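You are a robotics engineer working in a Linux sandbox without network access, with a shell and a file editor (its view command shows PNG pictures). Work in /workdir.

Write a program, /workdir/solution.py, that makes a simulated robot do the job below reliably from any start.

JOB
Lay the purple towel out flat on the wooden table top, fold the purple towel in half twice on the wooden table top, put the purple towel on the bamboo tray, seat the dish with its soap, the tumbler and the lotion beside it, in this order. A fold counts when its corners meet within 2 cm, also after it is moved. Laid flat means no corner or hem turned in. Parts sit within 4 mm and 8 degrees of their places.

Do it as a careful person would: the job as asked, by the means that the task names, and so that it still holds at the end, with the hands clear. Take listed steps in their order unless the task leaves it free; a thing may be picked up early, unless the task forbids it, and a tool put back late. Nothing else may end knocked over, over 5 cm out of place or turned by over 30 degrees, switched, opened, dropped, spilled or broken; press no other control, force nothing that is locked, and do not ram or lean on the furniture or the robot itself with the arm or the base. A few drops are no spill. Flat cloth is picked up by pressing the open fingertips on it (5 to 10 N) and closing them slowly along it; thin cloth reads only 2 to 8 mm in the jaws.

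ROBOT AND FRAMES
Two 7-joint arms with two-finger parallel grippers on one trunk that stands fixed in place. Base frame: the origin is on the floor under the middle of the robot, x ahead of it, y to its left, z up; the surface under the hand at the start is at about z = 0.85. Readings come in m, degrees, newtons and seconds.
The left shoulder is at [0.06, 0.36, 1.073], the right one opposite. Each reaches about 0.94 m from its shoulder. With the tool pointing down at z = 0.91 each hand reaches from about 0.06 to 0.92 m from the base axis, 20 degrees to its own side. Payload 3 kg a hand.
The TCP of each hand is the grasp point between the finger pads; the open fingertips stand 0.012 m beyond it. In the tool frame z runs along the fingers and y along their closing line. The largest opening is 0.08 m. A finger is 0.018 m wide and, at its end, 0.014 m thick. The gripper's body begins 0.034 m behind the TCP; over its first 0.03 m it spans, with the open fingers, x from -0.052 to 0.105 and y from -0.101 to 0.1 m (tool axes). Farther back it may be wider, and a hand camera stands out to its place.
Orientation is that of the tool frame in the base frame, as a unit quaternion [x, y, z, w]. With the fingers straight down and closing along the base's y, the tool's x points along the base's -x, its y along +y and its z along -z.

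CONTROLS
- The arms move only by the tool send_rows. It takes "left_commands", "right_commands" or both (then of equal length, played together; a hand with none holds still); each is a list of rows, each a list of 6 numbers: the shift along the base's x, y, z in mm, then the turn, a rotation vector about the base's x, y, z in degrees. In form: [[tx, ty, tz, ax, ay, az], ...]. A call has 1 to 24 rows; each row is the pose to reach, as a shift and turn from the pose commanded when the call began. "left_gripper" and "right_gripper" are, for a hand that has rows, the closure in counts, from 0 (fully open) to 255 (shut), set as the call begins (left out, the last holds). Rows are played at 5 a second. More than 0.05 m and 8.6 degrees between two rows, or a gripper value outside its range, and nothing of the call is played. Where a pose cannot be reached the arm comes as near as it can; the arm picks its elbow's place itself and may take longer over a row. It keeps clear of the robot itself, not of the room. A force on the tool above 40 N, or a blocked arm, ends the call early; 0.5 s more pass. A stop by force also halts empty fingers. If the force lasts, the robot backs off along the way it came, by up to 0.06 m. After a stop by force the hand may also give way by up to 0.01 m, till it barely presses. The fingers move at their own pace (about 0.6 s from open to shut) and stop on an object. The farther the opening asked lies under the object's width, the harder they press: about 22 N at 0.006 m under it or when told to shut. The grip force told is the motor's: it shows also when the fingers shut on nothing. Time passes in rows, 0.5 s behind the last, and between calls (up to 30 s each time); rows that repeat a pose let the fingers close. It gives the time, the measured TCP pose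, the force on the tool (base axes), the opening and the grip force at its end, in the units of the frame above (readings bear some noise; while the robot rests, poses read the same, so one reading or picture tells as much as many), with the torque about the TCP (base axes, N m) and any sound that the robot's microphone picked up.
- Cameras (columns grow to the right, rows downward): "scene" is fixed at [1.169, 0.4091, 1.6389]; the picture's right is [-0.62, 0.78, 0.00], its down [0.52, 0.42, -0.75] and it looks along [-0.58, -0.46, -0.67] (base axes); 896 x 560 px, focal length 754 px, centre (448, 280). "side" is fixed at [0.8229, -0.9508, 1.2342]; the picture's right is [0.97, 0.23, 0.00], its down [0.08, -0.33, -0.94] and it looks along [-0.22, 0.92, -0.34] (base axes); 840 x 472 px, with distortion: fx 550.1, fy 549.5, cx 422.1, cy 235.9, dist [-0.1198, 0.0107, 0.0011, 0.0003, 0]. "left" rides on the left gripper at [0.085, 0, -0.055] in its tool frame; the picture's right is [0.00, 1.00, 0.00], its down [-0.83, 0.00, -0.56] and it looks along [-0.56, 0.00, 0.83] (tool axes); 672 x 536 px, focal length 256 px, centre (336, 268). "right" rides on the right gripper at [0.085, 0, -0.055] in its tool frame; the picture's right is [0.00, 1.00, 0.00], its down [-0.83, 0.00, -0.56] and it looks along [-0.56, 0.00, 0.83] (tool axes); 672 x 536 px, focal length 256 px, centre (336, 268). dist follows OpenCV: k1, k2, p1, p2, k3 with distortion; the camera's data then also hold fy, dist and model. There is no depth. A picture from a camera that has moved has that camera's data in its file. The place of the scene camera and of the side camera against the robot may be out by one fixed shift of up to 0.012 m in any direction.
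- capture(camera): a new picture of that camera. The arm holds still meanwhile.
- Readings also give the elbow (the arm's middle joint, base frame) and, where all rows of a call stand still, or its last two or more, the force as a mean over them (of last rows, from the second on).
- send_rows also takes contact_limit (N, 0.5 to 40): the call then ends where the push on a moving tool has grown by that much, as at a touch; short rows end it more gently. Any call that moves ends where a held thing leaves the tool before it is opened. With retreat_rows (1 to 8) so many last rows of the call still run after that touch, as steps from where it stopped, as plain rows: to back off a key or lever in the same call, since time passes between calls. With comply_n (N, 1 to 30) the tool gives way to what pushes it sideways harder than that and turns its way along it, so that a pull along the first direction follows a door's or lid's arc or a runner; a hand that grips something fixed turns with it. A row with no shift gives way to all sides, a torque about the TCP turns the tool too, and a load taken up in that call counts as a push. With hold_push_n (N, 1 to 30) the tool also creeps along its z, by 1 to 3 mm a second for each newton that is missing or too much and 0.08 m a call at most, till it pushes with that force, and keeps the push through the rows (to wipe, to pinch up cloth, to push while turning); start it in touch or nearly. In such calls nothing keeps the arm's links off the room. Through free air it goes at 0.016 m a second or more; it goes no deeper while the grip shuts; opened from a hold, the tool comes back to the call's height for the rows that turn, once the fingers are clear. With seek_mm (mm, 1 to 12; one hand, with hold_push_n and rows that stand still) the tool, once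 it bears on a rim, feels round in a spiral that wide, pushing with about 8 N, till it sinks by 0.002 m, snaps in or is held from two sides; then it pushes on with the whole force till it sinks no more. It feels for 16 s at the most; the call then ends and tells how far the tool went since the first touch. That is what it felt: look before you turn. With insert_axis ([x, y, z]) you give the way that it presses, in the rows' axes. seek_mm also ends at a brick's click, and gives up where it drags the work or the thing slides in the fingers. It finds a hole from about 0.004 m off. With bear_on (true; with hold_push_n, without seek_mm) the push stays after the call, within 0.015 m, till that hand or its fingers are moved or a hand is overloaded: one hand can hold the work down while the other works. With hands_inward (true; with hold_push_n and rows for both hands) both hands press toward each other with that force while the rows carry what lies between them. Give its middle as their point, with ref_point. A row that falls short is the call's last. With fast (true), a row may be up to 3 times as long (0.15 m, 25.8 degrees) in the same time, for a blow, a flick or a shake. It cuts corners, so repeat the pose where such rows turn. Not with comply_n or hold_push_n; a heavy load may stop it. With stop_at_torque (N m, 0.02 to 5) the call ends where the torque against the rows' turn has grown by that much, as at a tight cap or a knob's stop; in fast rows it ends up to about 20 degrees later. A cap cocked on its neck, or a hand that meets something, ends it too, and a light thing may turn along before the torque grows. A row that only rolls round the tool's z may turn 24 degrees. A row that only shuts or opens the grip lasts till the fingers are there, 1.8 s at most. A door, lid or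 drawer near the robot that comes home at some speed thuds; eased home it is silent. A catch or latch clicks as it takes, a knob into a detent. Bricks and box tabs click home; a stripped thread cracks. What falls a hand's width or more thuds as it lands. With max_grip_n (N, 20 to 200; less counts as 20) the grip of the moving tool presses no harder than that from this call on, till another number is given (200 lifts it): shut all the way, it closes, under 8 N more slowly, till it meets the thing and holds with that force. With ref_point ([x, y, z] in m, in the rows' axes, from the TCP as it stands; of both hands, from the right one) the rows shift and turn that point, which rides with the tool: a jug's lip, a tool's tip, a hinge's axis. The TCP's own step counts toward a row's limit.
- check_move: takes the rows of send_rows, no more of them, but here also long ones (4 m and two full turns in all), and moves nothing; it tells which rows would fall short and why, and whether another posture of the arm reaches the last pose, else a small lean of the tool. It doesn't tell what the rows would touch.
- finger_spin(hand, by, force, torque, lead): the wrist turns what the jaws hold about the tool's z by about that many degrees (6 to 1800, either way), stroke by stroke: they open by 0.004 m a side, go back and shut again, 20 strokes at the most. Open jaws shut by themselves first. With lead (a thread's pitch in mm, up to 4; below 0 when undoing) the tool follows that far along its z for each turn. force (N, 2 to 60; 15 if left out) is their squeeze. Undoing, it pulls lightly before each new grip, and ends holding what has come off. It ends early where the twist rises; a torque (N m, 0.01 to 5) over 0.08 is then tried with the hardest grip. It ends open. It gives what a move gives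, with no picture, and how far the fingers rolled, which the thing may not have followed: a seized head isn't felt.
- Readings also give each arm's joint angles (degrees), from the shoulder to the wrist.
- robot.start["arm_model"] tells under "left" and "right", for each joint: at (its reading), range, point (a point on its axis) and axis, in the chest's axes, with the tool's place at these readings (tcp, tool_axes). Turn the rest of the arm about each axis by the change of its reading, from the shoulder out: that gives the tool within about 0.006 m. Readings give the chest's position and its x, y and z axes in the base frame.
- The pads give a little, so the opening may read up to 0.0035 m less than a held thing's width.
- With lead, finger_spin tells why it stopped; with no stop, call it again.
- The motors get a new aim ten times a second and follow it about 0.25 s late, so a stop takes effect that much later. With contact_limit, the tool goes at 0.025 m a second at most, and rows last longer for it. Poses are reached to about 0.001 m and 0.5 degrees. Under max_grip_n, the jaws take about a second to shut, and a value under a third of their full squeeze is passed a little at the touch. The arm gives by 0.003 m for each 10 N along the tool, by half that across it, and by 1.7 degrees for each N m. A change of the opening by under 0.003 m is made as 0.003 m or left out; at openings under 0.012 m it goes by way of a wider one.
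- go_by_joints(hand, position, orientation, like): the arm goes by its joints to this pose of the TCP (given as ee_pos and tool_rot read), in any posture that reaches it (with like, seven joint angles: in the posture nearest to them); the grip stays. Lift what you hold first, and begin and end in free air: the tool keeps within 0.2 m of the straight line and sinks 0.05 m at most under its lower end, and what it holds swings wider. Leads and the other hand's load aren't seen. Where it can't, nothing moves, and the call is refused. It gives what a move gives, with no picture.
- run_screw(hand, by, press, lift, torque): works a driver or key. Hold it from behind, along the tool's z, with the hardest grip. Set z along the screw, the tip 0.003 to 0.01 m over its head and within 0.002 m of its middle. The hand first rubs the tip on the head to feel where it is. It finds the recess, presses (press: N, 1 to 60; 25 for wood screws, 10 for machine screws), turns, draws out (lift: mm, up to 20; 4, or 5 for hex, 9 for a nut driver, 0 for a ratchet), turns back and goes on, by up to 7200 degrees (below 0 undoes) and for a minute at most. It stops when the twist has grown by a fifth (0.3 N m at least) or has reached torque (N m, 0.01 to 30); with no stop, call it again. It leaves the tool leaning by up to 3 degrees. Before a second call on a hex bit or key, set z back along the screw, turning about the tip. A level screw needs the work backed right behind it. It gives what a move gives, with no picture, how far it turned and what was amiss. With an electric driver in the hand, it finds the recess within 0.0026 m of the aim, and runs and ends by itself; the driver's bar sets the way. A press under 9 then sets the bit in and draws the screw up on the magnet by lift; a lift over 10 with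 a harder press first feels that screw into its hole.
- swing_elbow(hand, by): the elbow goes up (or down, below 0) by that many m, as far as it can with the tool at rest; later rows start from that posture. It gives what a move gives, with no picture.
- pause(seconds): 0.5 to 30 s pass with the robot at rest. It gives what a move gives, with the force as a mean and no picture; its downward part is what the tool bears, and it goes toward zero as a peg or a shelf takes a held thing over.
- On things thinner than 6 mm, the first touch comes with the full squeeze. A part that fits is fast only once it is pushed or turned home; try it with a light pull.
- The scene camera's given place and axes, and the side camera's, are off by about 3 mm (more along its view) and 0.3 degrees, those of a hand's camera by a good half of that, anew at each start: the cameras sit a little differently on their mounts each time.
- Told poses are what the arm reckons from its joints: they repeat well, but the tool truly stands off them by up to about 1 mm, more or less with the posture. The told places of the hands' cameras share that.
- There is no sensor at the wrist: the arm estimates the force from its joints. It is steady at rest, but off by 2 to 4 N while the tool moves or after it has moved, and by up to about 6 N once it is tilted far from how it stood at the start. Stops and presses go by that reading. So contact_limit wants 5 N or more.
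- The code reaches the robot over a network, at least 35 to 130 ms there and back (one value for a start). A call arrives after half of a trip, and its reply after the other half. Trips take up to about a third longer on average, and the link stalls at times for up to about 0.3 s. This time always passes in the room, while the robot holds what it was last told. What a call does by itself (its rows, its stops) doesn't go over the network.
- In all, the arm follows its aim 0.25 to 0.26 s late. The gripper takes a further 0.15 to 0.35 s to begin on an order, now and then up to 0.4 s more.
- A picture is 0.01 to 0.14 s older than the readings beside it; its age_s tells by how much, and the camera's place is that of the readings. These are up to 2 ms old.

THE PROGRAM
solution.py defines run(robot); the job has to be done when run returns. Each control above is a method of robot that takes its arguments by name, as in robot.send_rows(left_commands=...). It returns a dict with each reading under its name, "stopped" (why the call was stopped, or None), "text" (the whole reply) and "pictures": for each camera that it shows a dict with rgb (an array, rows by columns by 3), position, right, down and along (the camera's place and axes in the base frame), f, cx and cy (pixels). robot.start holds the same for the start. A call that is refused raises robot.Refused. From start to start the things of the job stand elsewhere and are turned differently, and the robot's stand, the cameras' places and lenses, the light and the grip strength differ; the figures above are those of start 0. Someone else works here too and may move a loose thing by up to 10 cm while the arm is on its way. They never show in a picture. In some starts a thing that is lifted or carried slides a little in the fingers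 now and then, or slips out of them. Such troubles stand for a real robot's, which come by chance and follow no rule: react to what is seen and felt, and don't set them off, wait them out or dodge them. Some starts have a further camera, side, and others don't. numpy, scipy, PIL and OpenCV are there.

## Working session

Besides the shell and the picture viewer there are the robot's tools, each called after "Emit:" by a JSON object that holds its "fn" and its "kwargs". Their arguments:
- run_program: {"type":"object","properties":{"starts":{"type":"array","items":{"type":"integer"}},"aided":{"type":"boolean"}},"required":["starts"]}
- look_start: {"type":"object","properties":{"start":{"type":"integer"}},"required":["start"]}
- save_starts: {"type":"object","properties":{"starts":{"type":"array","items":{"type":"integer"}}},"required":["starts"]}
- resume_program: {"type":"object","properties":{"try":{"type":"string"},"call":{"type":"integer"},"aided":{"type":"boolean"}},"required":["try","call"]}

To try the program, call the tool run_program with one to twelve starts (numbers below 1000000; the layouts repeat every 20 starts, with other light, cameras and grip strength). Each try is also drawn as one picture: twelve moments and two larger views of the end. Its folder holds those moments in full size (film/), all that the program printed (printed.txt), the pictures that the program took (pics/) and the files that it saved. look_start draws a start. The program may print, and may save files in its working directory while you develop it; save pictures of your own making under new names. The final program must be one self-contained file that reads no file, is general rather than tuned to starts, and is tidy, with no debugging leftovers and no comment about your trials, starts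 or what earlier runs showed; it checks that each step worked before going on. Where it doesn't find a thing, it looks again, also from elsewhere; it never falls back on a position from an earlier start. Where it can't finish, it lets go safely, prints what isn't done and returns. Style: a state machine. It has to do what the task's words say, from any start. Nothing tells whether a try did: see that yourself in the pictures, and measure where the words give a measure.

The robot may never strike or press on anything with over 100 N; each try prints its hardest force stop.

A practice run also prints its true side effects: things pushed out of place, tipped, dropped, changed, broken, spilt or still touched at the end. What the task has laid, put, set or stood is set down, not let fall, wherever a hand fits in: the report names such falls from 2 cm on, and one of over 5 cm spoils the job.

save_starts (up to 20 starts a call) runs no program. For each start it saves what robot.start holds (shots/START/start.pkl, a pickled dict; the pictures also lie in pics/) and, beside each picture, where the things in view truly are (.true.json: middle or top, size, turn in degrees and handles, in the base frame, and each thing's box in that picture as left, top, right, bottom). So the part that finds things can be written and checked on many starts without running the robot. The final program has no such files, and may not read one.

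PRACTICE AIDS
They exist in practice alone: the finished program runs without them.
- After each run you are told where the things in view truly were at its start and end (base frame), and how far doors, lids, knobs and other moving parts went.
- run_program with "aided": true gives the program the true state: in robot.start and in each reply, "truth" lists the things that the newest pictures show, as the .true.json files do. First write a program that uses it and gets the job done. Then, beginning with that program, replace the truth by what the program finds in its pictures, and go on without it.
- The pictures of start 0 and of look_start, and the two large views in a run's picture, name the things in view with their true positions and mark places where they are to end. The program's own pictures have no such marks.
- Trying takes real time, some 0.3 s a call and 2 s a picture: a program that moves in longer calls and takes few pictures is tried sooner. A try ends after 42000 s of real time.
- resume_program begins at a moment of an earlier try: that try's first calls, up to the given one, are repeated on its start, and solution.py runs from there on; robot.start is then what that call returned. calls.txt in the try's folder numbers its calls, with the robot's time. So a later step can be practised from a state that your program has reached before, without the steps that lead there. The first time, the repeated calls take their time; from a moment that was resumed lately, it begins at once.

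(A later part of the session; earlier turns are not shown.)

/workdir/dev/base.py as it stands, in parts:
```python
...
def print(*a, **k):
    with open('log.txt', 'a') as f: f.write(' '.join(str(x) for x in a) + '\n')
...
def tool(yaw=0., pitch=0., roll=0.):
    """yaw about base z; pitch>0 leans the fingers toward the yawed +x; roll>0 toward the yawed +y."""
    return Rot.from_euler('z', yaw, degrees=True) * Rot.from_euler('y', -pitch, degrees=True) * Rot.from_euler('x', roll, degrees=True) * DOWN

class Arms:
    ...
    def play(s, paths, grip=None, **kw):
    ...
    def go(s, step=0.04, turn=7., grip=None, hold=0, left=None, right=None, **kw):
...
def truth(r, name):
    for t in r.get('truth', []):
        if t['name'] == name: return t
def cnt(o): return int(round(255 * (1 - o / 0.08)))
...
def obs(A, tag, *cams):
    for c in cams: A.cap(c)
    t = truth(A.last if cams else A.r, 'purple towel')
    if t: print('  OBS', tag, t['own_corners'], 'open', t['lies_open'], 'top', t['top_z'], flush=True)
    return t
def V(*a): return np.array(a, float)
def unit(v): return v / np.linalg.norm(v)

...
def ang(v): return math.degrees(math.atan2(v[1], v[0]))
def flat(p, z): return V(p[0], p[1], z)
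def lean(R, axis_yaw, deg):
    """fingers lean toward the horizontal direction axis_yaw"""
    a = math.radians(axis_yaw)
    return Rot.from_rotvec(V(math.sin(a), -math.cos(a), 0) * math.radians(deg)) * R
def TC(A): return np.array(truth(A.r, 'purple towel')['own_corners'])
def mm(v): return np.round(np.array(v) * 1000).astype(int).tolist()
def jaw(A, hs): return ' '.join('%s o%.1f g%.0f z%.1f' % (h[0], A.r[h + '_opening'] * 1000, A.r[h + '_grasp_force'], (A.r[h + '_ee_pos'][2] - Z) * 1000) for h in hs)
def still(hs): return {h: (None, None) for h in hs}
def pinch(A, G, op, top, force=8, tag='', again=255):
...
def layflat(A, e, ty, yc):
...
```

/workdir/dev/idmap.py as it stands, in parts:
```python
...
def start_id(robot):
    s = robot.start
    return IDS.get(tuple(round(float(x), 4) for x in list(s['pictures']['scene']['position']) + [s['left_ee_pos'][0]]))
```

```bash
cd /workdir; cat dev/p4.py; cat dev/lg.sh; cat runs/007_start11/log.txt
```

```text
def run(robot):
    A = Arms(robot); sid = start_id(robot); print('start', sid)
    T = truth(robot.start, 'wooden table top')['top']
    e = T[0] - 0.4; ty = T[1]; yc = ty + 0.29
    k = [11, 31, 51, 71, 91, 111, 131, 151].index(sid)
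    layflat(A, e, ty, yc)
    S1 = [(0.035, 0.026, 0, 8), (0.04, 0.028, 0, 8), (0.04, 0.016, 4, 8), (0.035, 0.021, 0, 8), (0.045, 0.02, 3, 8), (0.03, 0.022, 0, 10), (0.04, 0.022, 0, 6), (0.05, 0.03, 0, 8)]
    trials = [S1[(k + i) % 8] for i in (0, 1, 2, 3)] + [[(0.04, 0.024, 0, 8), (0.04, 0.016, 4, 8)][k % 2]] * 3
    for i, (op, d, tilt, f) in enumerate(trials):
        C = TC(A); u = unit((C[3] - C[0]) * [1, 1, 0]); n = V(u[1], -u[0], 0); a = ang(u) - 90
        G = {'left': (C[3] - u * 0.022 + n * d, lean(tool(a - 90), a, tilt)), 'right': (C[0] + u * 0.022 + n * d, lean(tool(a + 90), a, tilt))}
        pinch(A, G, op, 0.004, force=f, tag='S1 %s' % ((op, d, tilt, f),), again=[255, 252][k // 4])
        p0 = {h: A.p[h].copy() for h in B}
        A.go(step=0.02, **{h: (A.p[h] + [0.01, 0, 0.04], None) for h in B}); C1 = TC(A)
        print('   lifted', jaw(A, B), mm(C1[3] - A.p['left']), mm(C1[0] - A.p['right']), 'far moved', mm(C1[2] - C[2]), mm(C1[1] - C[1]))
        if i >= 4 and min(A.r[h + '_opening'] for h in B) > 0.002: break
        A.go(step=0.02, **{h: (flat(G[h][0] + n * 0.012, Z + 0.018), None) for h in B})
        release(A, B, op=trials[min(i + 1, 6)][0], up=0.025)
        print('   after', mm(TC(A) - C))
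    C = TC(A); end = 0.028; ln = [0, -20, -35, 0][k % 4]; hz = [0.024, 0.024, 0.028, 0.04][k % 4]
    E = {'left': C[2] - u * 0.022 - n * end, 'right': C[1] + u * 0.022 - n * end}
    paths = {}
    for h in B:
        q0 = flat(p0[h], Z + 0.016); p1 = flat(E[h], Z + hz); paths[h] = []
        for s in np.linspace(0, 1, 17)[2:]:
            q = q0 + (p1 - q0) * s; q[2] += 0.135 * math.sin(math.pi * s) ** 0.9 if s < 1 else 0
            paths[h].append((q, lean(tool(a + (-90 if h == 'left' else 90)), a, ln * s)))
    A.play(paths); print('f1 end', ln, hz, jaw(A, B), mm(A.p['left']), mm(A.p['right'])); obs(A, 'f1 end', 'left', 'right')
    A.go(grip={h: cnt(0.07) for h in B}, **still(B)); obs(A, 'opened', 'left', 'right')
    A.go(**{h: (A.p[h] + [0, 0, 0.06], None) for h in B})
    A.go(left=(V(e + 0.27, yc + 0.12, 0.98), tool(0)), right=(V(e + 0.27, yc - 0.14, 0.98), tool(0)))
    C = np.array(obs(A, 'FOLD1', 'scene', 'left', 'right')['own_corners']); print('ERR1', mm(C[3] - C[2]), mm(C[0] - C[1]))
    S2 = [(0.04, 0.016, 8, 8), (0.04, 0.026, 0, 8), (0.035, 0.022, 0, 8), (0.045, 0.018, 7, 8), (0.035, 0.013, 9, 8), (0.045, 0.028, 0, 8), (0.04, 0.021, 3, 8), (0.05, 0.02, 7, 8)]
    trials = [S2[(k + i) % 8] for i in (0, 1, 2)] + [S2[(k + 3 + i) % 8] for i in range(4)]
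    for i, (op, d, tilt, f) in enumerate(trials):
        C = TC(A); cl, cr = (C[2] + C[3]) / 2, (C[0] + C[1]) / 2
        u = unit((cl - cr) * [1, 1, 0]); n = V(u[1], -u[0], 0); a = ang(u) - 90; back = 0.075
        G = {'left': (cl - u * d - n * back, lean(tool(a), a - 90, tilt))}
        if i < 3: G['right'] = (cr + u * d - n * back, lean(tool(a), a + 90, tilt))
        elif i == 3: A.go(right=(cr - u * 0.2 - n * 0.08 + [0, 0, 0.14], tool(90, 0)))
        pinch(A, G, op, 0.009, force=f, tag='S2 %s' % ((op, d, tilt, f),), again=[255, 252][k // 4])
        p0 = {h: A.p[h].copy() for h in G}; sg = {'left': -1, 'right': 1}
        A.go(step=0.025, **{h: (A.p[h] + u * sg[h] * 0.02 + [0, 0, 0.055], None) for h in G}); C1 = TC(A)
        print('   lifted', jaw(A, G), 'L', mm(C1[3] - A.p['left']), mm(C1[2] - A.p['left']), 'R', mm(C1[0] - A.p['right']), mm(C1[1] - A.p['right']))
        if i >= 3 and C1[2][2] > Z + 0.015: break
        A.go(step=0.025, **{h: (flat(G[h][0] + u * sg[h] * 0.012, Z + 0.024), None) for h in G})
        release(A, list(G), op=trials[min(i + 1, 6)][0], up=0.03)
        print('   after', mm(TC(A) - C))
    C = TC(A); cr = (C[0] + C[1]) / 2; ln = [0, 30, 45, 15][k % 4]
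    q0 = flat(p0['left'], Z + 0.02); p1 = flat(cr + u * 0.03 - n * back, Z + 0.036); path = []
    for s in np.linspace(0, 1, 15)[3:]:
        q = q0 + (p1 - q0) * s; q[2] += 0.10 * math.sin(math.pi * s) ** 0.9 if s < 1 else 0
        path.append((q, lean(tool(a), a + 90, ln * s)))
    A.play({'left': path}); print('f2 end', ln, jaw(A, ['left']), mm(A.p['left'])); obs(A, 'f2 end', 'left', 'right')
    A.go(grip={'left': 0}, **still(['left'])); obs(A, 'opened', 'left')
    A.go(left=(A.p['left'] + [0, 0, 0.07], None))
    A.go(left=(V(e + 0.27, yc - 0.05, 0.98), tool(0)))
    C = np.array(obs(A, 'FOLD2', 'scene', 'left', 'right')['own_corners']); print('ERR2', mm(C - C[1]))
    cr = C.mean(0); op, d = [(0.06, 0.04), (0.075, 0.045), (0.05, 0.033), (0.06, 0.025)][k // 2]
    A.go(right=(V(e + 0.15, ty - 0.25, 1.05), tool(90, 0)))
    pinch(A, {'left': (cr + u * d - n * 0.07, lean(tool(a), a + 90, 12 if d < 0.03 else 0))}, op, 0.02, tag='T %s' % ((op, d),))
    goal = V(e + 0.28 + 0.02, ty - 0.0165 - 0.04, Z + 0.04)
    if k % 2:
        A.go(step=0.02, left=(A.p['left'] + [0, 0, 0.13], tool(0))); obs(A, 'up', 'right')
        A.go(step=0.03, left=(goal + [0, 0.11, 0.12], None)); A.go(step=0.02, left=(goal + [0, 0.11, 0.09], None)); obs(A, 'over', 'right')
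        A.go(step=0.02, left=(goal, None))
    else:
        A.go(step=0.02, left=(A.p['left'] + [0, 0, 0.06], tool(0))); obs(A, 'up', 'right')
        A.go(step=0.02, left=(goal + [0, 0.03, 0.045], None)); obs(A, 'over', 'right')
        A.go(step=0.02, left=(goal, None))
    print('T end', jaw(A, ['left'])); obs(A, 'T end', 'right', 'left')
    release(A, ['left'], op=0.07, up=0.1)
    C = np.array(obs(A, 'TRAY', 'scene', 'left', 'right')['own_corners']); print('ERR3', mm(C - C[1]))
#!/bin/bash
# lg.sh pattern dirs...
p="$1"; shift
for d in "$@"; do echo "== $d"; grep -E "$p" $d/log.txt | sed -E 's/ real [0-9]+//; s/ F\[[^]]*\]//g; s/, /,/g; s/0\.([0-9])/.\1/g; s/stopped in row/STOP/; s/; the commanded[^[]*l p/ l p/' | cut -c1-${W:-190}; done
start 11
PINCH hem t12 l o30.6 g0 z23.7 r o29.9 g0 z25.8[5.4, 7.3] | l o4.1 g40 z22.4 r o3.9 g41 z25.0 | l o4.1 g41 z24.2 r o3.9 g41 z26.6
down l o3.9 g40 z22.0 r o3.9 g41 z22.8
  OBS FLAT [[0.407, -0.167, 0.853], [0.759, -0.155, 0.855], [0.757, 0.133, 0.855], [0.403, 0.131, 0.853]] open 1.0 top 0.861
PINCH S1 (0.035, 0.026, 0, 8) t39 l o35.0 g0 z16.0 r o34.7 g0 z15.7[7.8, 8.7] | l o3.7 g41 z16.7 r o6.4 g6 z15.8 | l o3.7 g41 z18.0 r o3.0 g41 z16.7
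   lifted l o3.7 g41 z57.8 r o3.0 g41 z56.5 [-13, 11, -32] [-9, -21, -11] far moved [-12, 7, 2] [-9, -3, 2]
   after [[1, 4, 0], [-10, -3, 1], [-13, 7, 3], [-9, -5, 2]]
PINCH S1 (0.04, 0.028, 0, 8) t56 l o39.8 g0 z16.0 r o40.0 g0 z15.7[7.9, 7.4] | l o4.4 g41 z16.0 r o4.4 g41 z15.5 | l o4.4 g41 z16.6 r o4.4 g41 z16.7
   lifted l o4.4 g41 z56.2 r o4.4 g41 z56.5 [-18, 18, -24] [-10, -25, -25] far moved [-15, 7, 0] [-3, 8, 1]
   after [[-10, 0, 0], [-5, 7, 0], [-15, 7, 0], [-4, 1, -1]]
PINCH S1 (0.04, 0.016, 4, 8) t73 l o40.5 g1 z14.6 r o39.6 g1 z14.4[8.3, 6.1] | l o3.0 g41 z15.0 r o4.8 g41 z14.7 | l o3.0 g41 z15.7 r o4.6 g41 z16.2
   lifted l o3.0 g41 z55.7 r o4.4 g41 z55.8 [2, 13, 16] [-3, -19, -11] far moved [1, -2, -1] [-7, -2, 1]
   after [[21, 7, 44], [-15, -2, 0], [-3, -2, -1], [19, -10, 36]]
PINCH S1 (0.035, 0.021, 0, 8) t89 l o35.0 g0 z15.9 r o35.0 g0 z17.8[8.7, 8.1] | l o6.7 g4 z16.5 r o2.8 g19 z18.3 | l o3.9 g41 z17.4 r o2.8 g18 z20.0
   lifted l o3.9 g41 z57.6 r o2.8 g18 z59.7 [-34, 18, -49] [0, -8, -1] far moved [-15, 6, 0] [-1, 9, 0]
   after [[25, 20, -14], [-8, 6, 0], [-14, 6, 0], [-36, 7, -33]]
PINCH S1 (0.04, 0.024, 0, 8) t106 l o39.8 g0 z15.8 r o39.8 g0 z15.8[9.0, 6.1] | l o4.1 g41 z16.1 r o6.4 g16 z15.9 | l o4.1 g41 z17.4 r o3.9 g41 z17.5
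   lifted l o4.1 g41 z57.3 r o3.9 g41 z57.4 [-17, 15, -24] [-57, -40, -51] far moved [-1, -8, 1] [-16, -6, 0]
f1 end 0 0.024 l o4.1 g41 z25.5 r o3.9 g40 z26.2 [690, 113, 876] [673, -139, 876]
  OBS f1 end [[0.614, -0.136, 0.873], [0.721, -0.149, 0.859], [0.69, 0.14, 0.852], [0.67, 0.127, 0.86]] open 0.39 top 0.882
  OBS opened [[0.584, -0.145, 0.873], [0.697, -0.16, 0.86], [0.661, 0.13, 0.853], [0.64, 0.118, 0.86]] open 0.4 top 0.88
  OBS FOLD1 [[0.583, -0.143, 0.873], [0.698, -0.159, 0.859], [0.665, 0.133, 0.854], [0.656, 0.121, 0.875]] open 0.41 top 0.882
ERR1 [-9, -12, 21] [-115, 16, 14]
PINCH S2 (0.04, 0.016, 8, 8) t130 l o40.0 g0 z17.1 r o40.0 g0 z20.4[6.8, 8.0] | l o3.7 g41 z17.9 r o3.9 g14 z18.8 | l o3.5 g41 z19.7 r o3.9 g14 z19.7
   lifted l o3.2 g41 z72.7 r o3.7 g14 z73.4 L [73, 9, -3] [64, 27, -19] R [24, 3, 12] [97, -48, -65]
   after [[-7, 11, 20], [-21, 3, -1], [3, 2, 0], [6, 1, 0]]
PINCH S2 (0.04, 0.026, 0, 8) t142 l o40.0 g0 z18.1 r o39.6 g0 z19.9[8.7, 7.5] | l o4.1 g41 z18.2 r o8.7 g24 z19.6 | l o4.1 g41 z19.7 r o8.7 g24 z21.2
   lifted l o4.1 g41 z72.5 r o8.5 g23 z75.2 L [70, 8, -9] [60, 26, -24] R [14, -18, 10] [87, -60, -68]
   after [[-20, 3, -12], [-16, 0, 1], [-11, 2, 0], [-5, 1, 0]]
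PINCH S2 (0.035, 0.022, 0, 8) t162 l o35.0 g0 z19.1 r o35.4 g0 z17.8[6.7, 7.6] | l o3.0 g41 z19.9 r o6.2 g6 z17.5 | l o2.8 g41 z20.9 r o3.2 g41 z18.8
   lifted l o2.8 g41 z74.4 r o3.2 g41 z74.0 L [65, 14, -34] [89, 32, -70] R [19, -23, 5] [89, -59, -68]
   after [[-12, 4, -6], [-17, 1, -1], [10, 1, 3], [-21, -1, 4]]
PINCH S2 (0.045, 0.018, 7, 8) t177 l o44.9 g0 z16.6[8.0] | l o4.8 g41 z18.2 | l o4.4 g41 z19.8
   lifted l o4.1 g42 z72.6 L [71, 5, -3] [77, 29, -27] R [70, 197, -131] [173, 169, -148]
f2 end 0 l o4.1 g41 z36.0 [528, -88, 886]
  OBS f2 end [[0.545, -0.125, 0.874], [0.649, -0.147, 0.858], [0.54, -0.027, 0.878], [0.54, -0.037, 0.904]] open 0.23 top 0.912
  OBS opened [[0.544, -0.124, 0.874], [0.649, -0.147, 0.858], [0.546, -0.016, 0.877], [0.546, -0.019, 0.902]] open 0.24 top 0.913
  OBS FOLD2 [[0.544, -0.124, 0.874], [0.649, -0.147, 0.858], [0.543, -0.02, 0.878], [0.542, -0.033, 0.905]] open 0.24 top 0.912
ERR2 [[-105, 23, 16], [0, 0, 0], [-106, 127, 20], [-107, 114, 47]]
PINCH T (0.06, 0.04) t196 l o60.0 g0 z20.4[6.8] | l o4.4 g41 z17.8 | l o4.1 g40 z19.2
  OBS up [[0.539, -0.122, 0.869], [0.648, -0.143, 0.858], [0.599, -0.129, 0.878], [0.642, -0.151, 0.862]] open 0.21 top 0.941
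   !! ['left hand out of reach, approached as far as the arm can: row 12 (row 12: the arm is stretched; short by 0.013 m and 0.0 degrees)']
  OBS over [[0.542, -0.128, 0.865], [0.647, -0.156, 0.853], [0.603, -0.143, 0.877], [0.637, -0.176, 0.858]] open 0.19 top 0.947
   !! ['left hand out of reach, approached as far as the arm can: row 1 (row 1: the arm is stretched; short by 0.018 m and 0.0 degrees)']
T end l o3.9 g41 z82.8
  OBS T end [[0.542, -0.128, 0.865], [0.647, -0.156, 0.853], [0.603, -0.143, 0.877], [0.636, -0.176, 0.858]] open 0.19 top 0.947
   !! ['left hand out of reach, approached as far as the arm can: row 1 (row 1: the arm is stretched; short by 0.011 m and 0.0 degrees)']
  OBS TRAY [[0.542, -0.127, 0.867], [0.647, -0.156, 0.853], [0.604, -0.143, 0.877], [0.642, -0.175, 0.857]] open 0.21 top 0.916
ERR3 [[-105, 29, 14], [0, 0, 0], [-43, 13, 24], [-5, -19, 4]]
```

```bash
cd /workdir; for d in 31 51 71 91 111 131 151; do echo == $d; grep -E "PINCH|lifted|ERR|STOP" runs/007_start$d/log.txt | sed -E 's/, /,/g; s/ t[0-9]+ .*\| .* \|/ ->/; s/ g[0-9]+ z[0-9.]+//g; s/far moved.*//' | cut -c1-130; done
```

```text
== 31
PINCH hem -> l o4.5 r o4.2
PINCH S1 (0.04,0.028,0,8) -> l o4.7 r o4.8
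   lifted l o4.7 r o4.7 [-16,19,-26] [-10,-24,-26] 
PINCH S1 (0.04,0.016,4,8) -> l o3.9 r o4.9
   lifted l o3.3 r o4.7 [1,16,9] [-3,-20,-10] 
PINCH S1 (0.035,0.021,0,8) -> l o7.8 r o2.7
   lifted l o7.4 r o2.7 [-2,11,-2] [0,-6,-4] 
PINCH S1 (0.045,0.02,3,8) -> l o6.0 r o0.0
   lifted l o5.0 r o0.0 [-7,19,-10] [-75,-28,-57] 
PINCH S1 (0.04,0.016,4,8) -> l o6.6 r o5.4
   lifted l o5.9 r o4.2 [-14,-2,25] [-7,-20,-20] 
ERR1 [1,10,6] [22,12,9]
PINCH S2 (0.04,0.026,0,8) -> l o5.6 r o11.6
   lifted l o4.5 r o10.9 L [61,20,-48] [76,32,-67] R [75,-18,-3] [47,-42,-27]
PINCH S2 (0.035,0.022,0,8) -> l o5.5 r o4.0
   lifted l o4.9 r o3.2 L [56,35,-26] [84,35,-66] R [86,-11,-15] [65,-55,-69]
PINCH S2 (0.045,0.018,7,8) -> l o8.5 r o6.9
   lifted l o8.1 r o6.5 L [50,31,-27] [72,20,-35] R [85,1,6] [40,-40,-46]
PINCH S2 (0.035,0.013,9,8) -> l o7.0
   lifted l o6.9 L [52,39,-22] [70,23,-30] R [98,210,-137] [80,194,-142]
ERR2 [[18,16,1],[0,0,0],[19,49,19],[20,13,7]]
PINCH T (0.06,0.04) -> l o16.1
ERR3 [[15,5,12],[0,0,0],[13,27,49],[5,-13,26]]
== 51
PINCH hem -> l o4.4 r o4.0
PINCH S1 (0.04,0.016,4,8) -> l o4.8 r o4.4
   lifted l o4.4 r o4.4 [-1,21,-10] [-3,-21,-10] 
PINCH S1 (0.035,0.021,0,8) -> l o5.2 r o6.4
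   lifted l o4.8 r o6.0 [-1,9,-10] [-1,5,4] 
PINCH S1 (0.045,0.02,3,8) -> l o4.8 r o6.4
   lifted l o4.8 r o6.4 [-12,22,-6] [-1,-12,-12] 
PINCH S1 (0.03,0.022,0,10) -> l o0.8 r o7.2
   STOP stopped in row 3 (left hand): the held thing left the tool; the comman
   lifted l o0.4 r o7.2 [-77,20,-47] [-11,-4,23] 
PINCH S1 (0.04,0.024,0,8) -> l o3.6 r o8.0
   lifted l o3.6 r o7.6 [-18,15,-19] [7,-2,32] 
ERR1 [51,-15,-3] [50,0,-3]
PINCH S2 (0.035,0.022,0,8) -> l o8.0 r o6.0
   lifted l o8.0 r o4.4 L [77,47,-38] [33,36,-30] R [71,-32,-62] [40,-3,-33]
PINCH S2 (0.045,0.018,7,8) -> l o8.4 r o8.4
   lifted l o8.0 r o7.6 L [77,49,-44] [26,41,-32] R [66,-32,-39] [47,-1,-8]
PINCH S2 (0.035,0.013,9,8) -> l o7.2 r o4.8
   lifted l o7.2 r o4.4 L [83,46,-36] [44,20,-11] R [69,-27,-43] [52,-1,-19]
PINCH S2 (0.045,0.028,0,8) -> l o8.4
   lifted l o8.0 L [54,67,-40] [21,41,-15] R [47,224,-139] [1,231,-139]
ERR2 [[47,-7,0],[0,0,0],[-41,178,1],[4,149,6]]
PINCH T (0.075,0.045) -> l o11.2
ERR3 [[45,-5,1],[0,0,0],[-6,23,24],[27,-16,19]]
== 71
PINCH hem -> l o4.2 r o4.2
PINCH S1 (0.035,0.021,0,8) -> l o3.4 r o3.4
   lifted l o3.4 r o3.4 [-11,16,-21] [-5,-21,-15] 
PINCH S1 (0.045,0.02,3,8) -> l o6.8 r o6.5
   lifted l o4.6 r o6.1 [-2,18,-6] [-3,-15,-19] 
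PINCH S1 (0.03,0.022,0,10) -> l o3.0 r o4.2
   lifted l o2.7 r o3.8 [1,8,-9] [-6,-20,-15] 
PINCH S1 (0.04,0.022,0,6) -> l o4.2 r o4.2
   lifted l o4.2 r o4.2 [-70,31,-55] [-10,-23,-21] 
PINCH S1 (0.04,0.016,4,8) -> l o4.6 r o2.7
   lifted l o4.2 r o2.7 [-4,21,-13] [1,-16,0] 
ERR1 [-1,4,13] [15,10,-1]
PINCH S2 (0.045,0.018,7,8) -> l o8.4 r o7.2
   lifted l o4.2 r o5.3 L [65,27,-24] [79,29,-64] R [76,-29,-24] [24,-37,-51]
PINCH S2 (0.035,0.013,9,8) -> l o6.5 r o8.4
   lifted l o6.1 r o8.0 L [61,24,4] [76,19,-23] R [82,-18,-18] [51,-31,-22]
PINCH S2 (0.045,0.028,0,8) -> l o7.2 r o9.1
   lifted l o6.8 r o7.6 L [64,28,9] [75,29,-20] R [77,0,13] [47,-39,-40]
PINCH S2 (0.04,0.021,3,8) -> l o7.2
   lifted l o6.8 L [58,39,-15] [70,35,-30] R [86,214,-140] [72,198,-141]
ERR2 [[14,16,3],[0,0,0],[20,42,9],[9,-4,-1]]
PINCH T (0.075,0.045) -> l o14.4
ERR3 [[12,3,7],[0,0,0],[21,22,30],[-5,-27,13]]
== 91
PINCH hem -> l o4.4 r o6.0
PINCH S1 (0.045,0.02,3,8) -> l o6.1 r o6.0
   lifted l o4.9 r o4.8 [-3,20,-9] [-3,-21,-12] 
PINCH S1 (0.03,0.022,0,10) -> l o0.0 r o2.4
   STOP stopped in row 3 (left hand): the held thing left the tool; the comman
   lifted l o0.0 r o2.4 [-67,25,-54] [0,-1,-11] 
PINCH S1 (0.04,0.022,0,6) -> l o0.0 r o4.1
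   STOP stopped in row 3 (left hand): the held thing left the tool; the comman
   lifted l o0.0 r o4.1 [-50,7,-45] [-46,-65,-48] 
PINCH S1 (0.05,0.03,0,8) -> l o6.0 r o4.8
   lifted l o4.8 r o4.8 [-16,19,-24] [-9,-24,-26] 
PINCH S1 (0.04,0.024,0,8) -> l o4.6 r o4.6
   lifted l o4.6 r o4.6 [-22,14,-23] [-11,-23,-27] 
ERR1 [-31,-9,24] [-55,-9,7]
PINCH S2 (0.035,0.013,9,8) -> l o4.8 r o4.9
   lifted l o3.9 r o4.4 L [80,36,-64] [90,43,-69] R [114,-28,-66] [91,-25,-45]
PINCH S2 (0.045,0.028,0,8) -> l o8.5 r o11.2
   lifted l o8.0 r o9.9 L [53,49,-32] [52,51,-40] R [82,-21,-20] [52,-26,-30]
PINCH S2 (0.04,0.021,3,8) -> l o8.2 r o7.0
   lifted l o7.8 r o6.5 L [61,43,-28] [47,34,-19] R [74,-33,-34] [46,-27,-28]
PINCH S2 (0.05,0.02,7,8) -> l o11.1
   lifted l o8.7 L [74,38,-11] [55,35,-10] R [68,226,-140] [39,220,-139]
ERR2 [[31,7,0],[0,0,0],[8,1,16],[28,-13,8]]
PINCH T (0.05,0.033) -> l o16.5
ERR3 [[35,11,3],[0,0,0],[15,2,16],[25,-15,-13]]
== 111
PINCH hem -> l o4.5 r o4.3
PINCH S1 (0.03,0.022,0,10) -> l o5.2 r o8.3
   lifted l o2.3 r o8.3 [-21,-25,-42] [-5,-18,-13] 
PINCH S1 (0.04,0.022,0,6) -> l o4.5 r o4.1
   lifted l o4.5 r o4.1 [-13,14,-24] [-11,-21,-6] 
PINCH S1 (0.05,0.03,0,8) -> l o6.5 r o4.9
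   lifted l o4.7 r o4.9 [-17,15,-24] [-9,-23,-25] 
PINCH S1 (0.035,0.026,0,8) -> l o6.7 r o6.7
   lifted l o6.5 r o6.5 [-17,18,-24] [-10,-22,-26] 
PINCH S1 (0.04,0.016,4,8) -> l o6.3 r o4.9
   lifted l o5.0 r o4.7 [-4,20,-7] [0,-20,-11] 
ERR1 [-5,-4,7] [6,4,6]
PINCH S2 (0.045,0.028,0,8) -> l o4.5 r o8.6
   lifted l o4.1 r o8.3 L [66,24,-23] [77,42,-65] R [69,-24,-2] [65,-25,-27]
PINCH S2 (0.04,0.021,3,8) -> l o7.9 r o11.3
   lifted l o7.0 r o10.8 L [57,33,-15] [65,39,-29] R [76,-13,2] [64,-31,-25]
PINCH S2 (0.05,0.02,7,8) -> l o8.5 r o7.2
   lifted l o7.9 r o6.8 L [65,26,-10] [71,34,-16] R [76,-21,-4] [54,-32,-32]
PINCH S2 (0.04,0.016,8,8) -> l o7.9
   lifted l o7.7 L [64,30,-7] [69,38,-12] R [69,217,-137] [65,214,-142]
ERR2 [[4,3,6],[0,0,0],[-2,32,14],[-8,18,11]]
PINCH T (0.05,0.033) -> l o7.0
ERR3 [[4,3,5],[0,0,0],[1,-20,-1],[-6,17,10]]
== 131
PINCH hem -> l o4.1 r o3.9
PINCH S1 (0.04,0.022,0,6) -> l o4.4 r o3.9
   lifted l o4.4 r o3.9 [-7,19,-19] [-5,-20,-18] 
PINCH S1 (0.05,0.03,0,8) -> l o6.7 r o4.4
   lifted l o6.7 r o4.4 [-16,20,-21] [-12,-21,-25] 
PINCH S1 (0.035,0.026,0,8) -> l o6.4 r o6.9
   lifted l o6.2 r o4.4 [-17,19,-26] [-10,-23,-27] 
PINCH S1 (0.04,0.028,0,8) -> l o4.4 r o4.4
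   lifted l o4.4 r o4.4 [-18,20,-24] [-9,-22,-27] 
PINCH S1 (0.04,0.024,0,8) -> l o4.4 r o4.4
   lifted l o4.4 r o4.4 [-16,20,-24] [-9,-21,-26] 
ERR1 [5,0,4] [26,6,-1]
PINCH S2 (0.04,0.021,3,8) -> l o4.1 r o9.2
   lifted l o3.9 r o9.0 L [65,25,-35] [67,48,-65] R [74,18,15] [36,-35,-52]
PINCH S2 (0.05,0.02,7,8) -> l o7.6 r o6.4
   lifted l o7.4 r o6.2 L [68,20,-7] [64,27,-13] R [77,-31,-15] [42,-29,-27]
PINCH S2 (0.04,0.016,8,8) -> l o6.2 r o6.2
   lifted l o5.1 r o6.2 L [68,28,-25] [66,24,-31] R [76,-36,-16] [45,-32,-24]
PINCH S2 (0.04,0.026,0,8) -> l o8.5
   lifted l o8.3 L [50,51,-36] [45,45,-36] R [86,215,-140] [65,209,-139]
ERR2 [[20,6,-1],[0,0,0],[12,126,26],[17,122,29]]
PINCH T (0.06,0.025) -> l o9.2
ERR3 [[21,-41,4],[0,0,0],[13,20,30],[21,5,31]]
== 151
PINCH hem -> l o4.6 r o4.3
PINCH S1 (0.05,0.03,0,8) -> l o6.1 r o4.9
   lifted l o4.9 r o4.9 [-17,19,-25] [-11,-22,-26] 
PINCH S1 (0.035,0.026,0,8) -> l o4.6 r o6.7
   lifted l o4.6 r o6.7 [-20,15,-24] [-12,-21,-25] 
PINCH S1 (0.04,0.028,0,8) -> l o4.9 r o4.6
   lifted l o4.9 r o4.6 [-16,20,-24] [-12,-23,-26] 
   STOP stopped in row 1 (left hand): the force on the tool passed its limit a
PINCH S1 (0.04,0.016,4,8) -> l o3.2 r o4.3
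   lifted l o3.2 r o4.3 [1,8,17] [-3,-19,-16] 
PINCH S1 (0.04,0.016,4,8) -> l o2.3 r o4.9
   lifted l o2.3 r o4.1 [2,11,-8] [-6,-18,-25] 
ERR1 [-2,5,7] [47,17,-4]
PINCH S2 (0.05,0.02,7,8) -> l o6.4 r o7.5
   lifted l o4.6 r o7.0 L [50,36,-44] [76,29,-68] R [88,-33,-27] [41,-26,-30]
PINCH S2 (0.04,0.016,8,8) -> l o8.1 r o8.1
   lifted l o7.0 r o6.7 L [51,32,-10] [76,22,-12] R [92,-18,-42] [39,-31,-30]
PINCH S2 (0.04,0.026,0,8) -> l o8.1 r o12.2
   lifted l o7.5 r o11.3 L [58,42,-27] [65,39,-44] R [88,28,11] [49,-28,-24]
PINCH S2 (0.035,0.022,0,8) -> l o11.0
   lifted l o10.4 L [66,37,-12] [72,30,-18] R [100,217,-141] [59,200,-139]
ERR2 [[41,17,-1],[0,0,0],[24,22,17],[24,-8,-1]]
PINCH T (0.06,0.025) -> l o15.1
ERR3 [[35,12,-6],[0,0,0],[17,0,14],[13,-32,-10]]
```

```bash
cd /workdir; for d in 11 31 51 71 91 111 131 151; do echo == $d; grep -E "PINCH" runs/007_start$d/log.txt | python3 -c "
import sys,re
out=[]
for l in sys.stdin:
    p=l.split('|')
    a=re.findall(r'o([0-9.]+) g([0-9]+)',p[1]); b=re.findall(r'o([0-9.]+) g([0-9]+)',p[2])
    out+=['%s/%s>%s/%s'%(x+y) for x,y in zip(a,b) if int(x[1])<30 or int(y[1])<30]
print(' '.join(out), '| max', max(int(g) for g in re.findall(r' g([0-9]+)', open('runs/007_start$d/log.txt').read())))
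"; done; head -30 runs/007_start151/calls.txt | cut -c1-220
```

```text
== 11
6.4/6>3.0/41 6.7/4>3.9/41 2.8/19>2.8/18 6.4/16>3.9/41 3.9/14>3.9/14 8.7/24>8.7/24 6.2/6>3.2/41 | max 42
== 31
4.6/23>4.5/23 4.2/23>4.2/23 4.8/23>4.7/23 4.8/24>4.8/23 4.4/23>3.9/23 6.5/11>4.9/23 8.7/7>7.8/5 2.8/23>2.7/23 6.7/20>6.0/18 0.0/18>0.0/18 6.8/6>6.6/6 6.4/17>5.4/14 5.8/15>5.6/15 11.6/22>11.6/22 5.6/23>5.5/22 4.3/23>4.0/23 8.6/23>8.5/23 7.1/17>6.9/17 7.1/23>7.0/23 16.5/21>16.1/20 | max 24
== 51
4.4/29>4.4/29 4.4/29>4.0/29 4.8/29>4.8/29 6.0/14>4.4/29 5.2/20>5.2/20 6.4/24>6.4/23 4.8/29>4.8/29 6.4/13>6.4/12 1.2/2>0.8/1 7.2/16>7.2/16 3.6/29>3.6/29 8.8/24>8.0/22 8.0/28>8.0/28 6.4/16>6.0/15 8.4/7>8.4/6 8.8/14>8.4/12 7.2/23>7.2/22 4.8/29>4.8/29 8.8/29>8.4/29 11.6/28>11.2/29 | max 30
== 71
6.5/6>3.4/44 7.6/8>6.8/5 6.8/9>6.5/7 3.0/7>3.0/6 8.7/9>8.4/9 7.6/30>7.2/28 8.7/10>8.4/9 7.2/20>7.2/19 | max 45
== 91
4.4/25>4.4/25 6.0/5>6.0/5 7.0/22>6.1/18 7.0/18>6.0/15 0.0/20>0.0/19 2.6/25>2.4/25 3.6/3>0.0/19 4.3/25>4.1/25 6.3/9>6.0/9 4.8/25>4.8/25 4.6/25>4.6/25 4.8/25>4.6/25 5.1/17>4.8/16 5.4/25>4.9/25 8.5/24>8.5/25 11.2/25>11.2/25 8.2/25>8.2/24 7.1/22>7.0/22 11.7/25>11.1/23 16.8/22>16.5/22 | max 26
== 111
4.5/24>4.5/23 4.3/23>4.3/24 7.0/20>5.2/16 8.6/21>8.3/20 4.5/24>4.5/24 4.1/23>4.1/24 6.7/8>6.5/8 4.9/24>4.9/24 7.0/5>6.7/4 6.8/4>6.7/4 6.7/15>6.3/14 5.0/24>4.9/24 5.6/15>4.5/24 8.6/20>8.6/20 7.9/22>7.9/22 11.3/21>11.3/21 8.6/24>8.5/24 7.2/16>7.2/15 8.3/24>7.9/24 7.4/10>7.0/9 | max 24
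== 131
6.7/12>6.7/13 6.7/6>6.4/5 7.1/5>6.9/4 6.4/20>6.2/20 | max 36
== 151
4.6/23>4.6/23 6.1/6>4.3/23 6.1/8>6.1/8 4.9/23>4.9/23 4.6/23>4.6/23 7.0/4>6.7/4 4.9/23>4.9/23 4.6/23>4.6/23 3.2/23>3.2/23 20.6/1>4.3/23 2.3/23>2.3/23 5.5/15>4.9/15 7.2/14>6.4/11 7.5/18>7.5/18 8.4/23>8.1/22 8.4/10>8.1/10 8.4/23>8.1/23 12.2/23>12.2/23 11.3/22>11.0/22 15.4/23>15.1/23 | max 23
1 3.6 s send_rows
2 5.2 s send_rows
3 6.8 s send_rows
4 13.0 s send_rows
5 14.3 s send_rows
6 14.4 s capture
7 14.5 s capture
8 15.9 s send_rows
9 18.9 s send_rows
10 20.1 s send_rows
11 23.9 s send_rows
12 26.2 s send_rows
13 27.4 s send_rows
14 29.2 s send_rows
15 29.3 s capture
16 29.4 s capture
17 30.6 s send_rows
18 31.6 s send_rows
19 33.1 s send_rows
20 39.3 s send_rows
21 40.1 s send_rows
22 40.2 s capture
23 40.3 s capture
24 42.0 s send_rows
25 43.0 s send_rows
26 45.6 s send_rows
27 46.4 s send_rows
28 47.4 s send_rows
29 48.3 s send_rows
30 50.0 s send_rows
```

```bash
cd /workdir
cat > dev/p5.py <<'E'
def drape(A, hs, n, length, drag, end_h, ln=0, R0=None):
    """held crease is laid down while moving along n"""
    paths = {}
    for h in hs:
        p0 = A.p[h].copy(); R = A.R[h]; paths[h] = []
        z0 = p0[2]; z1 = Z + end_h
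        for s in np.linspace(0, 1, 13)[1:]:
            q = p0 + n * (length + drag) * s
            q[2] = z0 + (z1 - z0) * np.interp(s, [0, 0.3, 0.9, 1], [0, 0.25, 0.97, 1])
            paths[h].append((q, lean(R, ang(-n), ln * s)))
    A.play(paths)
def run(robot):
    A = Arms(robot); sid = start_id(robot); print('start', sid)
    T = truth(robot.start, 'wooden table top')['top']
    e = T[0] - 0.4; ty = T[1]; yc = ty + 0.29
    k = [11, 31, 51, 71, 91, 111, 131, 151, 171, 191, 211, 231].index(sid)
    layflat(A, e, ty, yc)
    op, inset, drag, ln = [0.04, 0.05][k % 2], [0.025, 0.05][k // 2 % 2], [0.02, 0.07, 0.045][k % 3], [0, 0, 20][k // 4]
    C = TC(A); ml, mr = (C[2] + C[3]) / 2, (C[0] + C[1]) / 2; u = unit((ml - mr) * [1, 1, 0]); n = V(u[1], -u[0], 0); a = ang(u) - 90
    pinch(A, {'left': (ml - u * inset, tool(a - 90)), 'right': (mr + u * inset, tool(a + 90))}, op, 0.004, tag='F1 %s' % ((op, inset, drag, ln),))
    w = np.linalg.norm((A.p['left'] - A.p['right'])[:2]) / 2
    A.go(step=0.03, **{h: (A.p[h] + [0, 0, 0.12], None) for h in B})
    X0 = e + 0.07 + 0.178 + drag
    A.go(step=0.03, hold=2, left=(V(X0, yc + w, Z + 0.215), tool(-90)), right=(V(X0, yc - w, Z + 0.215), tool(90)))
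    C = np.array(obs(A, 'hang1', 'left')['own_corners']); print('HANG1', jaw(A, B), mm(C[3] - C[2]), mm(C[0] - C[1]), mm(C[:, 2] - Z))
    drape(A, B, V(-1, 0, 0), 0.178, drag, 0.022 + ln * 0.0003, ln)
    C = np.array(obs(A, 'laid1', 'left')['own_corners']); print('LAID1', jaw(A, B), mm(C[3] - C[2]), mm(C[0] - C[1]))
    A.go(grip={h: cnt(0.06) for h in B}, **still(B))
    A.go(**{h: (A.p[h] + [-0.01, 0, 0.07], None) for h in B})
    A.go(left=(V(e + 0.22, yc + 0.12, 1.0), tool(0)), right=(V(e + 0.22, yc - 0.14, 1.0), tool(0)))
    C = np.array(obs(A, 'FOLD1', 'scene', 'left', 'right')['own_corners']); print('ERR1', mm(C[3] - C[2]), mm(C[0] - C[1]))
    op, f, bias, drag = [0.05, 0.06, 0.075][k % 3], [8, 10][k // 3 % 2], [0.0, 0.02][k // 6], [0.02, 0.05][k % 2]
    A.go(right=(V(e + 0.14, yc - 0.33, 0.97), tool(90, 15)))
    for i in range(3):
        C = TC(A); cl, cr = (C[2] + C[3]) / 2, (C[0] + C[1]) / 2
        u = unit((cl - cr) * [1, 1, 0]); n = V(u[1], -u[0], 0); a = ang(u) - 90
        g = (cl + cr) / 2 - n * (0.089 - bias)
        pinch(A, {'left': (g, tool(a))}, op, 0.009, force=f, tag='F2 %s' % ((op, f, bias, drag),))
        if A.r['left_opening'] > 0.0062: break
        A.go(hold_push_n=4, hold=3, grip={'left': cnt(op)}, **still(['left'])); A.go(left=(A.p['left'] + [0, 0, 0.04], None))
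        print('  unpinched', mm(TC(A) - C)); op = min(0.08, op + 0.01)
    A.go(step=0.03, left=(A.p['left'] + [0, 0, 0.09], None)); obs(A, 'half up', 'right')
    A.go(step=0.03, hold=2, left=(V(e + 0.16, ty + 0.2 + 0.15 + drag, Z + 0.19), tool(0)))
    C = np.array(obs(A, 'hang2', 'right')['own_corners']); print('HANG2', jaw(A, ['left']), mm(C - A.p['left']))
    drape(A, ['left'], V(0, -1, 0), 0.15, drag, 0.03 + ln * 0.0003, ln)
    C = np.array(obs(A, 'laid2', 'right', 'left')['own_corners']); print('LAID2', jaw(A, ['left']), mm(C - C[1]))
    A.go(grip={'left': 0}, **still(['left']))
    A.go(left=(A.p['left'] + [0, -0.01, 0.07], None))
    A.go(left=(V(e + 0.2, ty + 0.29, 1.0), tool(0)))
    t = obs(A, 'FOLD2', 'scene', 'left', 'right'); C = np.array(t['own_corners']); print('ERR2', mm(C - C[1]), t)
    A.go(left=(V(e + 0.16, ty + 0.53, 0.97), tool(-90, 15)), right=(V(e + 0.14, yc - 0.2, 0.97), tool(0)))
    op, f = [0.06, 0.07, 0.08][k // 2 % 3], [8, 10][k % 2]
    for i in range(3):
        C = TC(A); g = C.mean(0) + [-0.085, -0.07, 0]
        pinch(A, {'right': (g, tool(0))}, op, 0.02, force=f, tag='T %s' % ((op, f),))
        if A.r['right_opening'] > 0.0125: break
        A.go(hold_push_n=4, hold=3, grip={'right': cnt(op)}, **still(['right'])); A.go(right=(A.p['right'] + [0, 0, 0.04], None))
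        print('  unpinched', mm(TC(A) - C)); op = min(0.08, op + 0.01)
    A.go(step=0.02, hold=1, right=(A.p['right'] + [0, 0, 0.10], None))
    C = np.array(obs(A, 'up', 'left')['own_corners']); print('HANG3', jaw(A, ['right']), mm(C - A.p['right']))
    goal = V(e + 0.28, ty - 0.0165, Z + 0.13)
    A.go(step=0.03, right=(goal, None), left=(V(e + 0.24, ty + 0.25, 0.98), tool(-90, 15)))
    A.go(step=0.02, right=(flat(goal, Z + 0.035), None))
    C = np.array(obs(A, 'down', 'left')['own_corners']); print('DOWN3', jaw(A, ['right']), mm(C - A.p['right']))
    if k // 3 % 2:
        A.go(hold_push_n=4, hold=4, **still(['right'])); A.go(hold_push_n=4, hold=3, grip={'right': cnt(op)}, **still(['right']))
    else: A.go(grip={'right': 0}, **still(['right']))
    A.go(right=(flat(goal, 1.0), None))
    t = obs(A, 'TRAY', 'scene', 'left', 'right'); C = np.array(t['own_corners']); print('ERR3', mm(C - C[1]), mm(np.array(t['centre']) - goal))
E
cat dev/base.py dev/idmap.py dev/p5.py > solution.py; python3 -c "import ast;ast.parse(open('solution.py').read())"; cat dev/idmap.py | cut -c1-300
```

```text
IDS = {(1.1599, 0.4902, 2.0542, 0.651): 3, (1.1158, 0.1741, 1.684, 0.591): 131, (1.4078, 0.7118, 1.7382, 0.5827): 8, (1.1352, 0.3932, 2.0414, 0.5899): 231, (1.0558, 0.6006, 1.6828, 0.5731): 5, (1.3373, 0.0536, 1.6592, 0.5735): 17, (1.0413, 0.3353, 1.6711, 0.4089): 71, (1.23, 0.5099, 2.0178, 0.5369):
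def start_id(robot):
    s = robot.start
    return IDS.get(tuple(round(float(x), 4) for x in list(s['pictures']['scene']['position']) + [s['left_ee_pos'][0]]))
```

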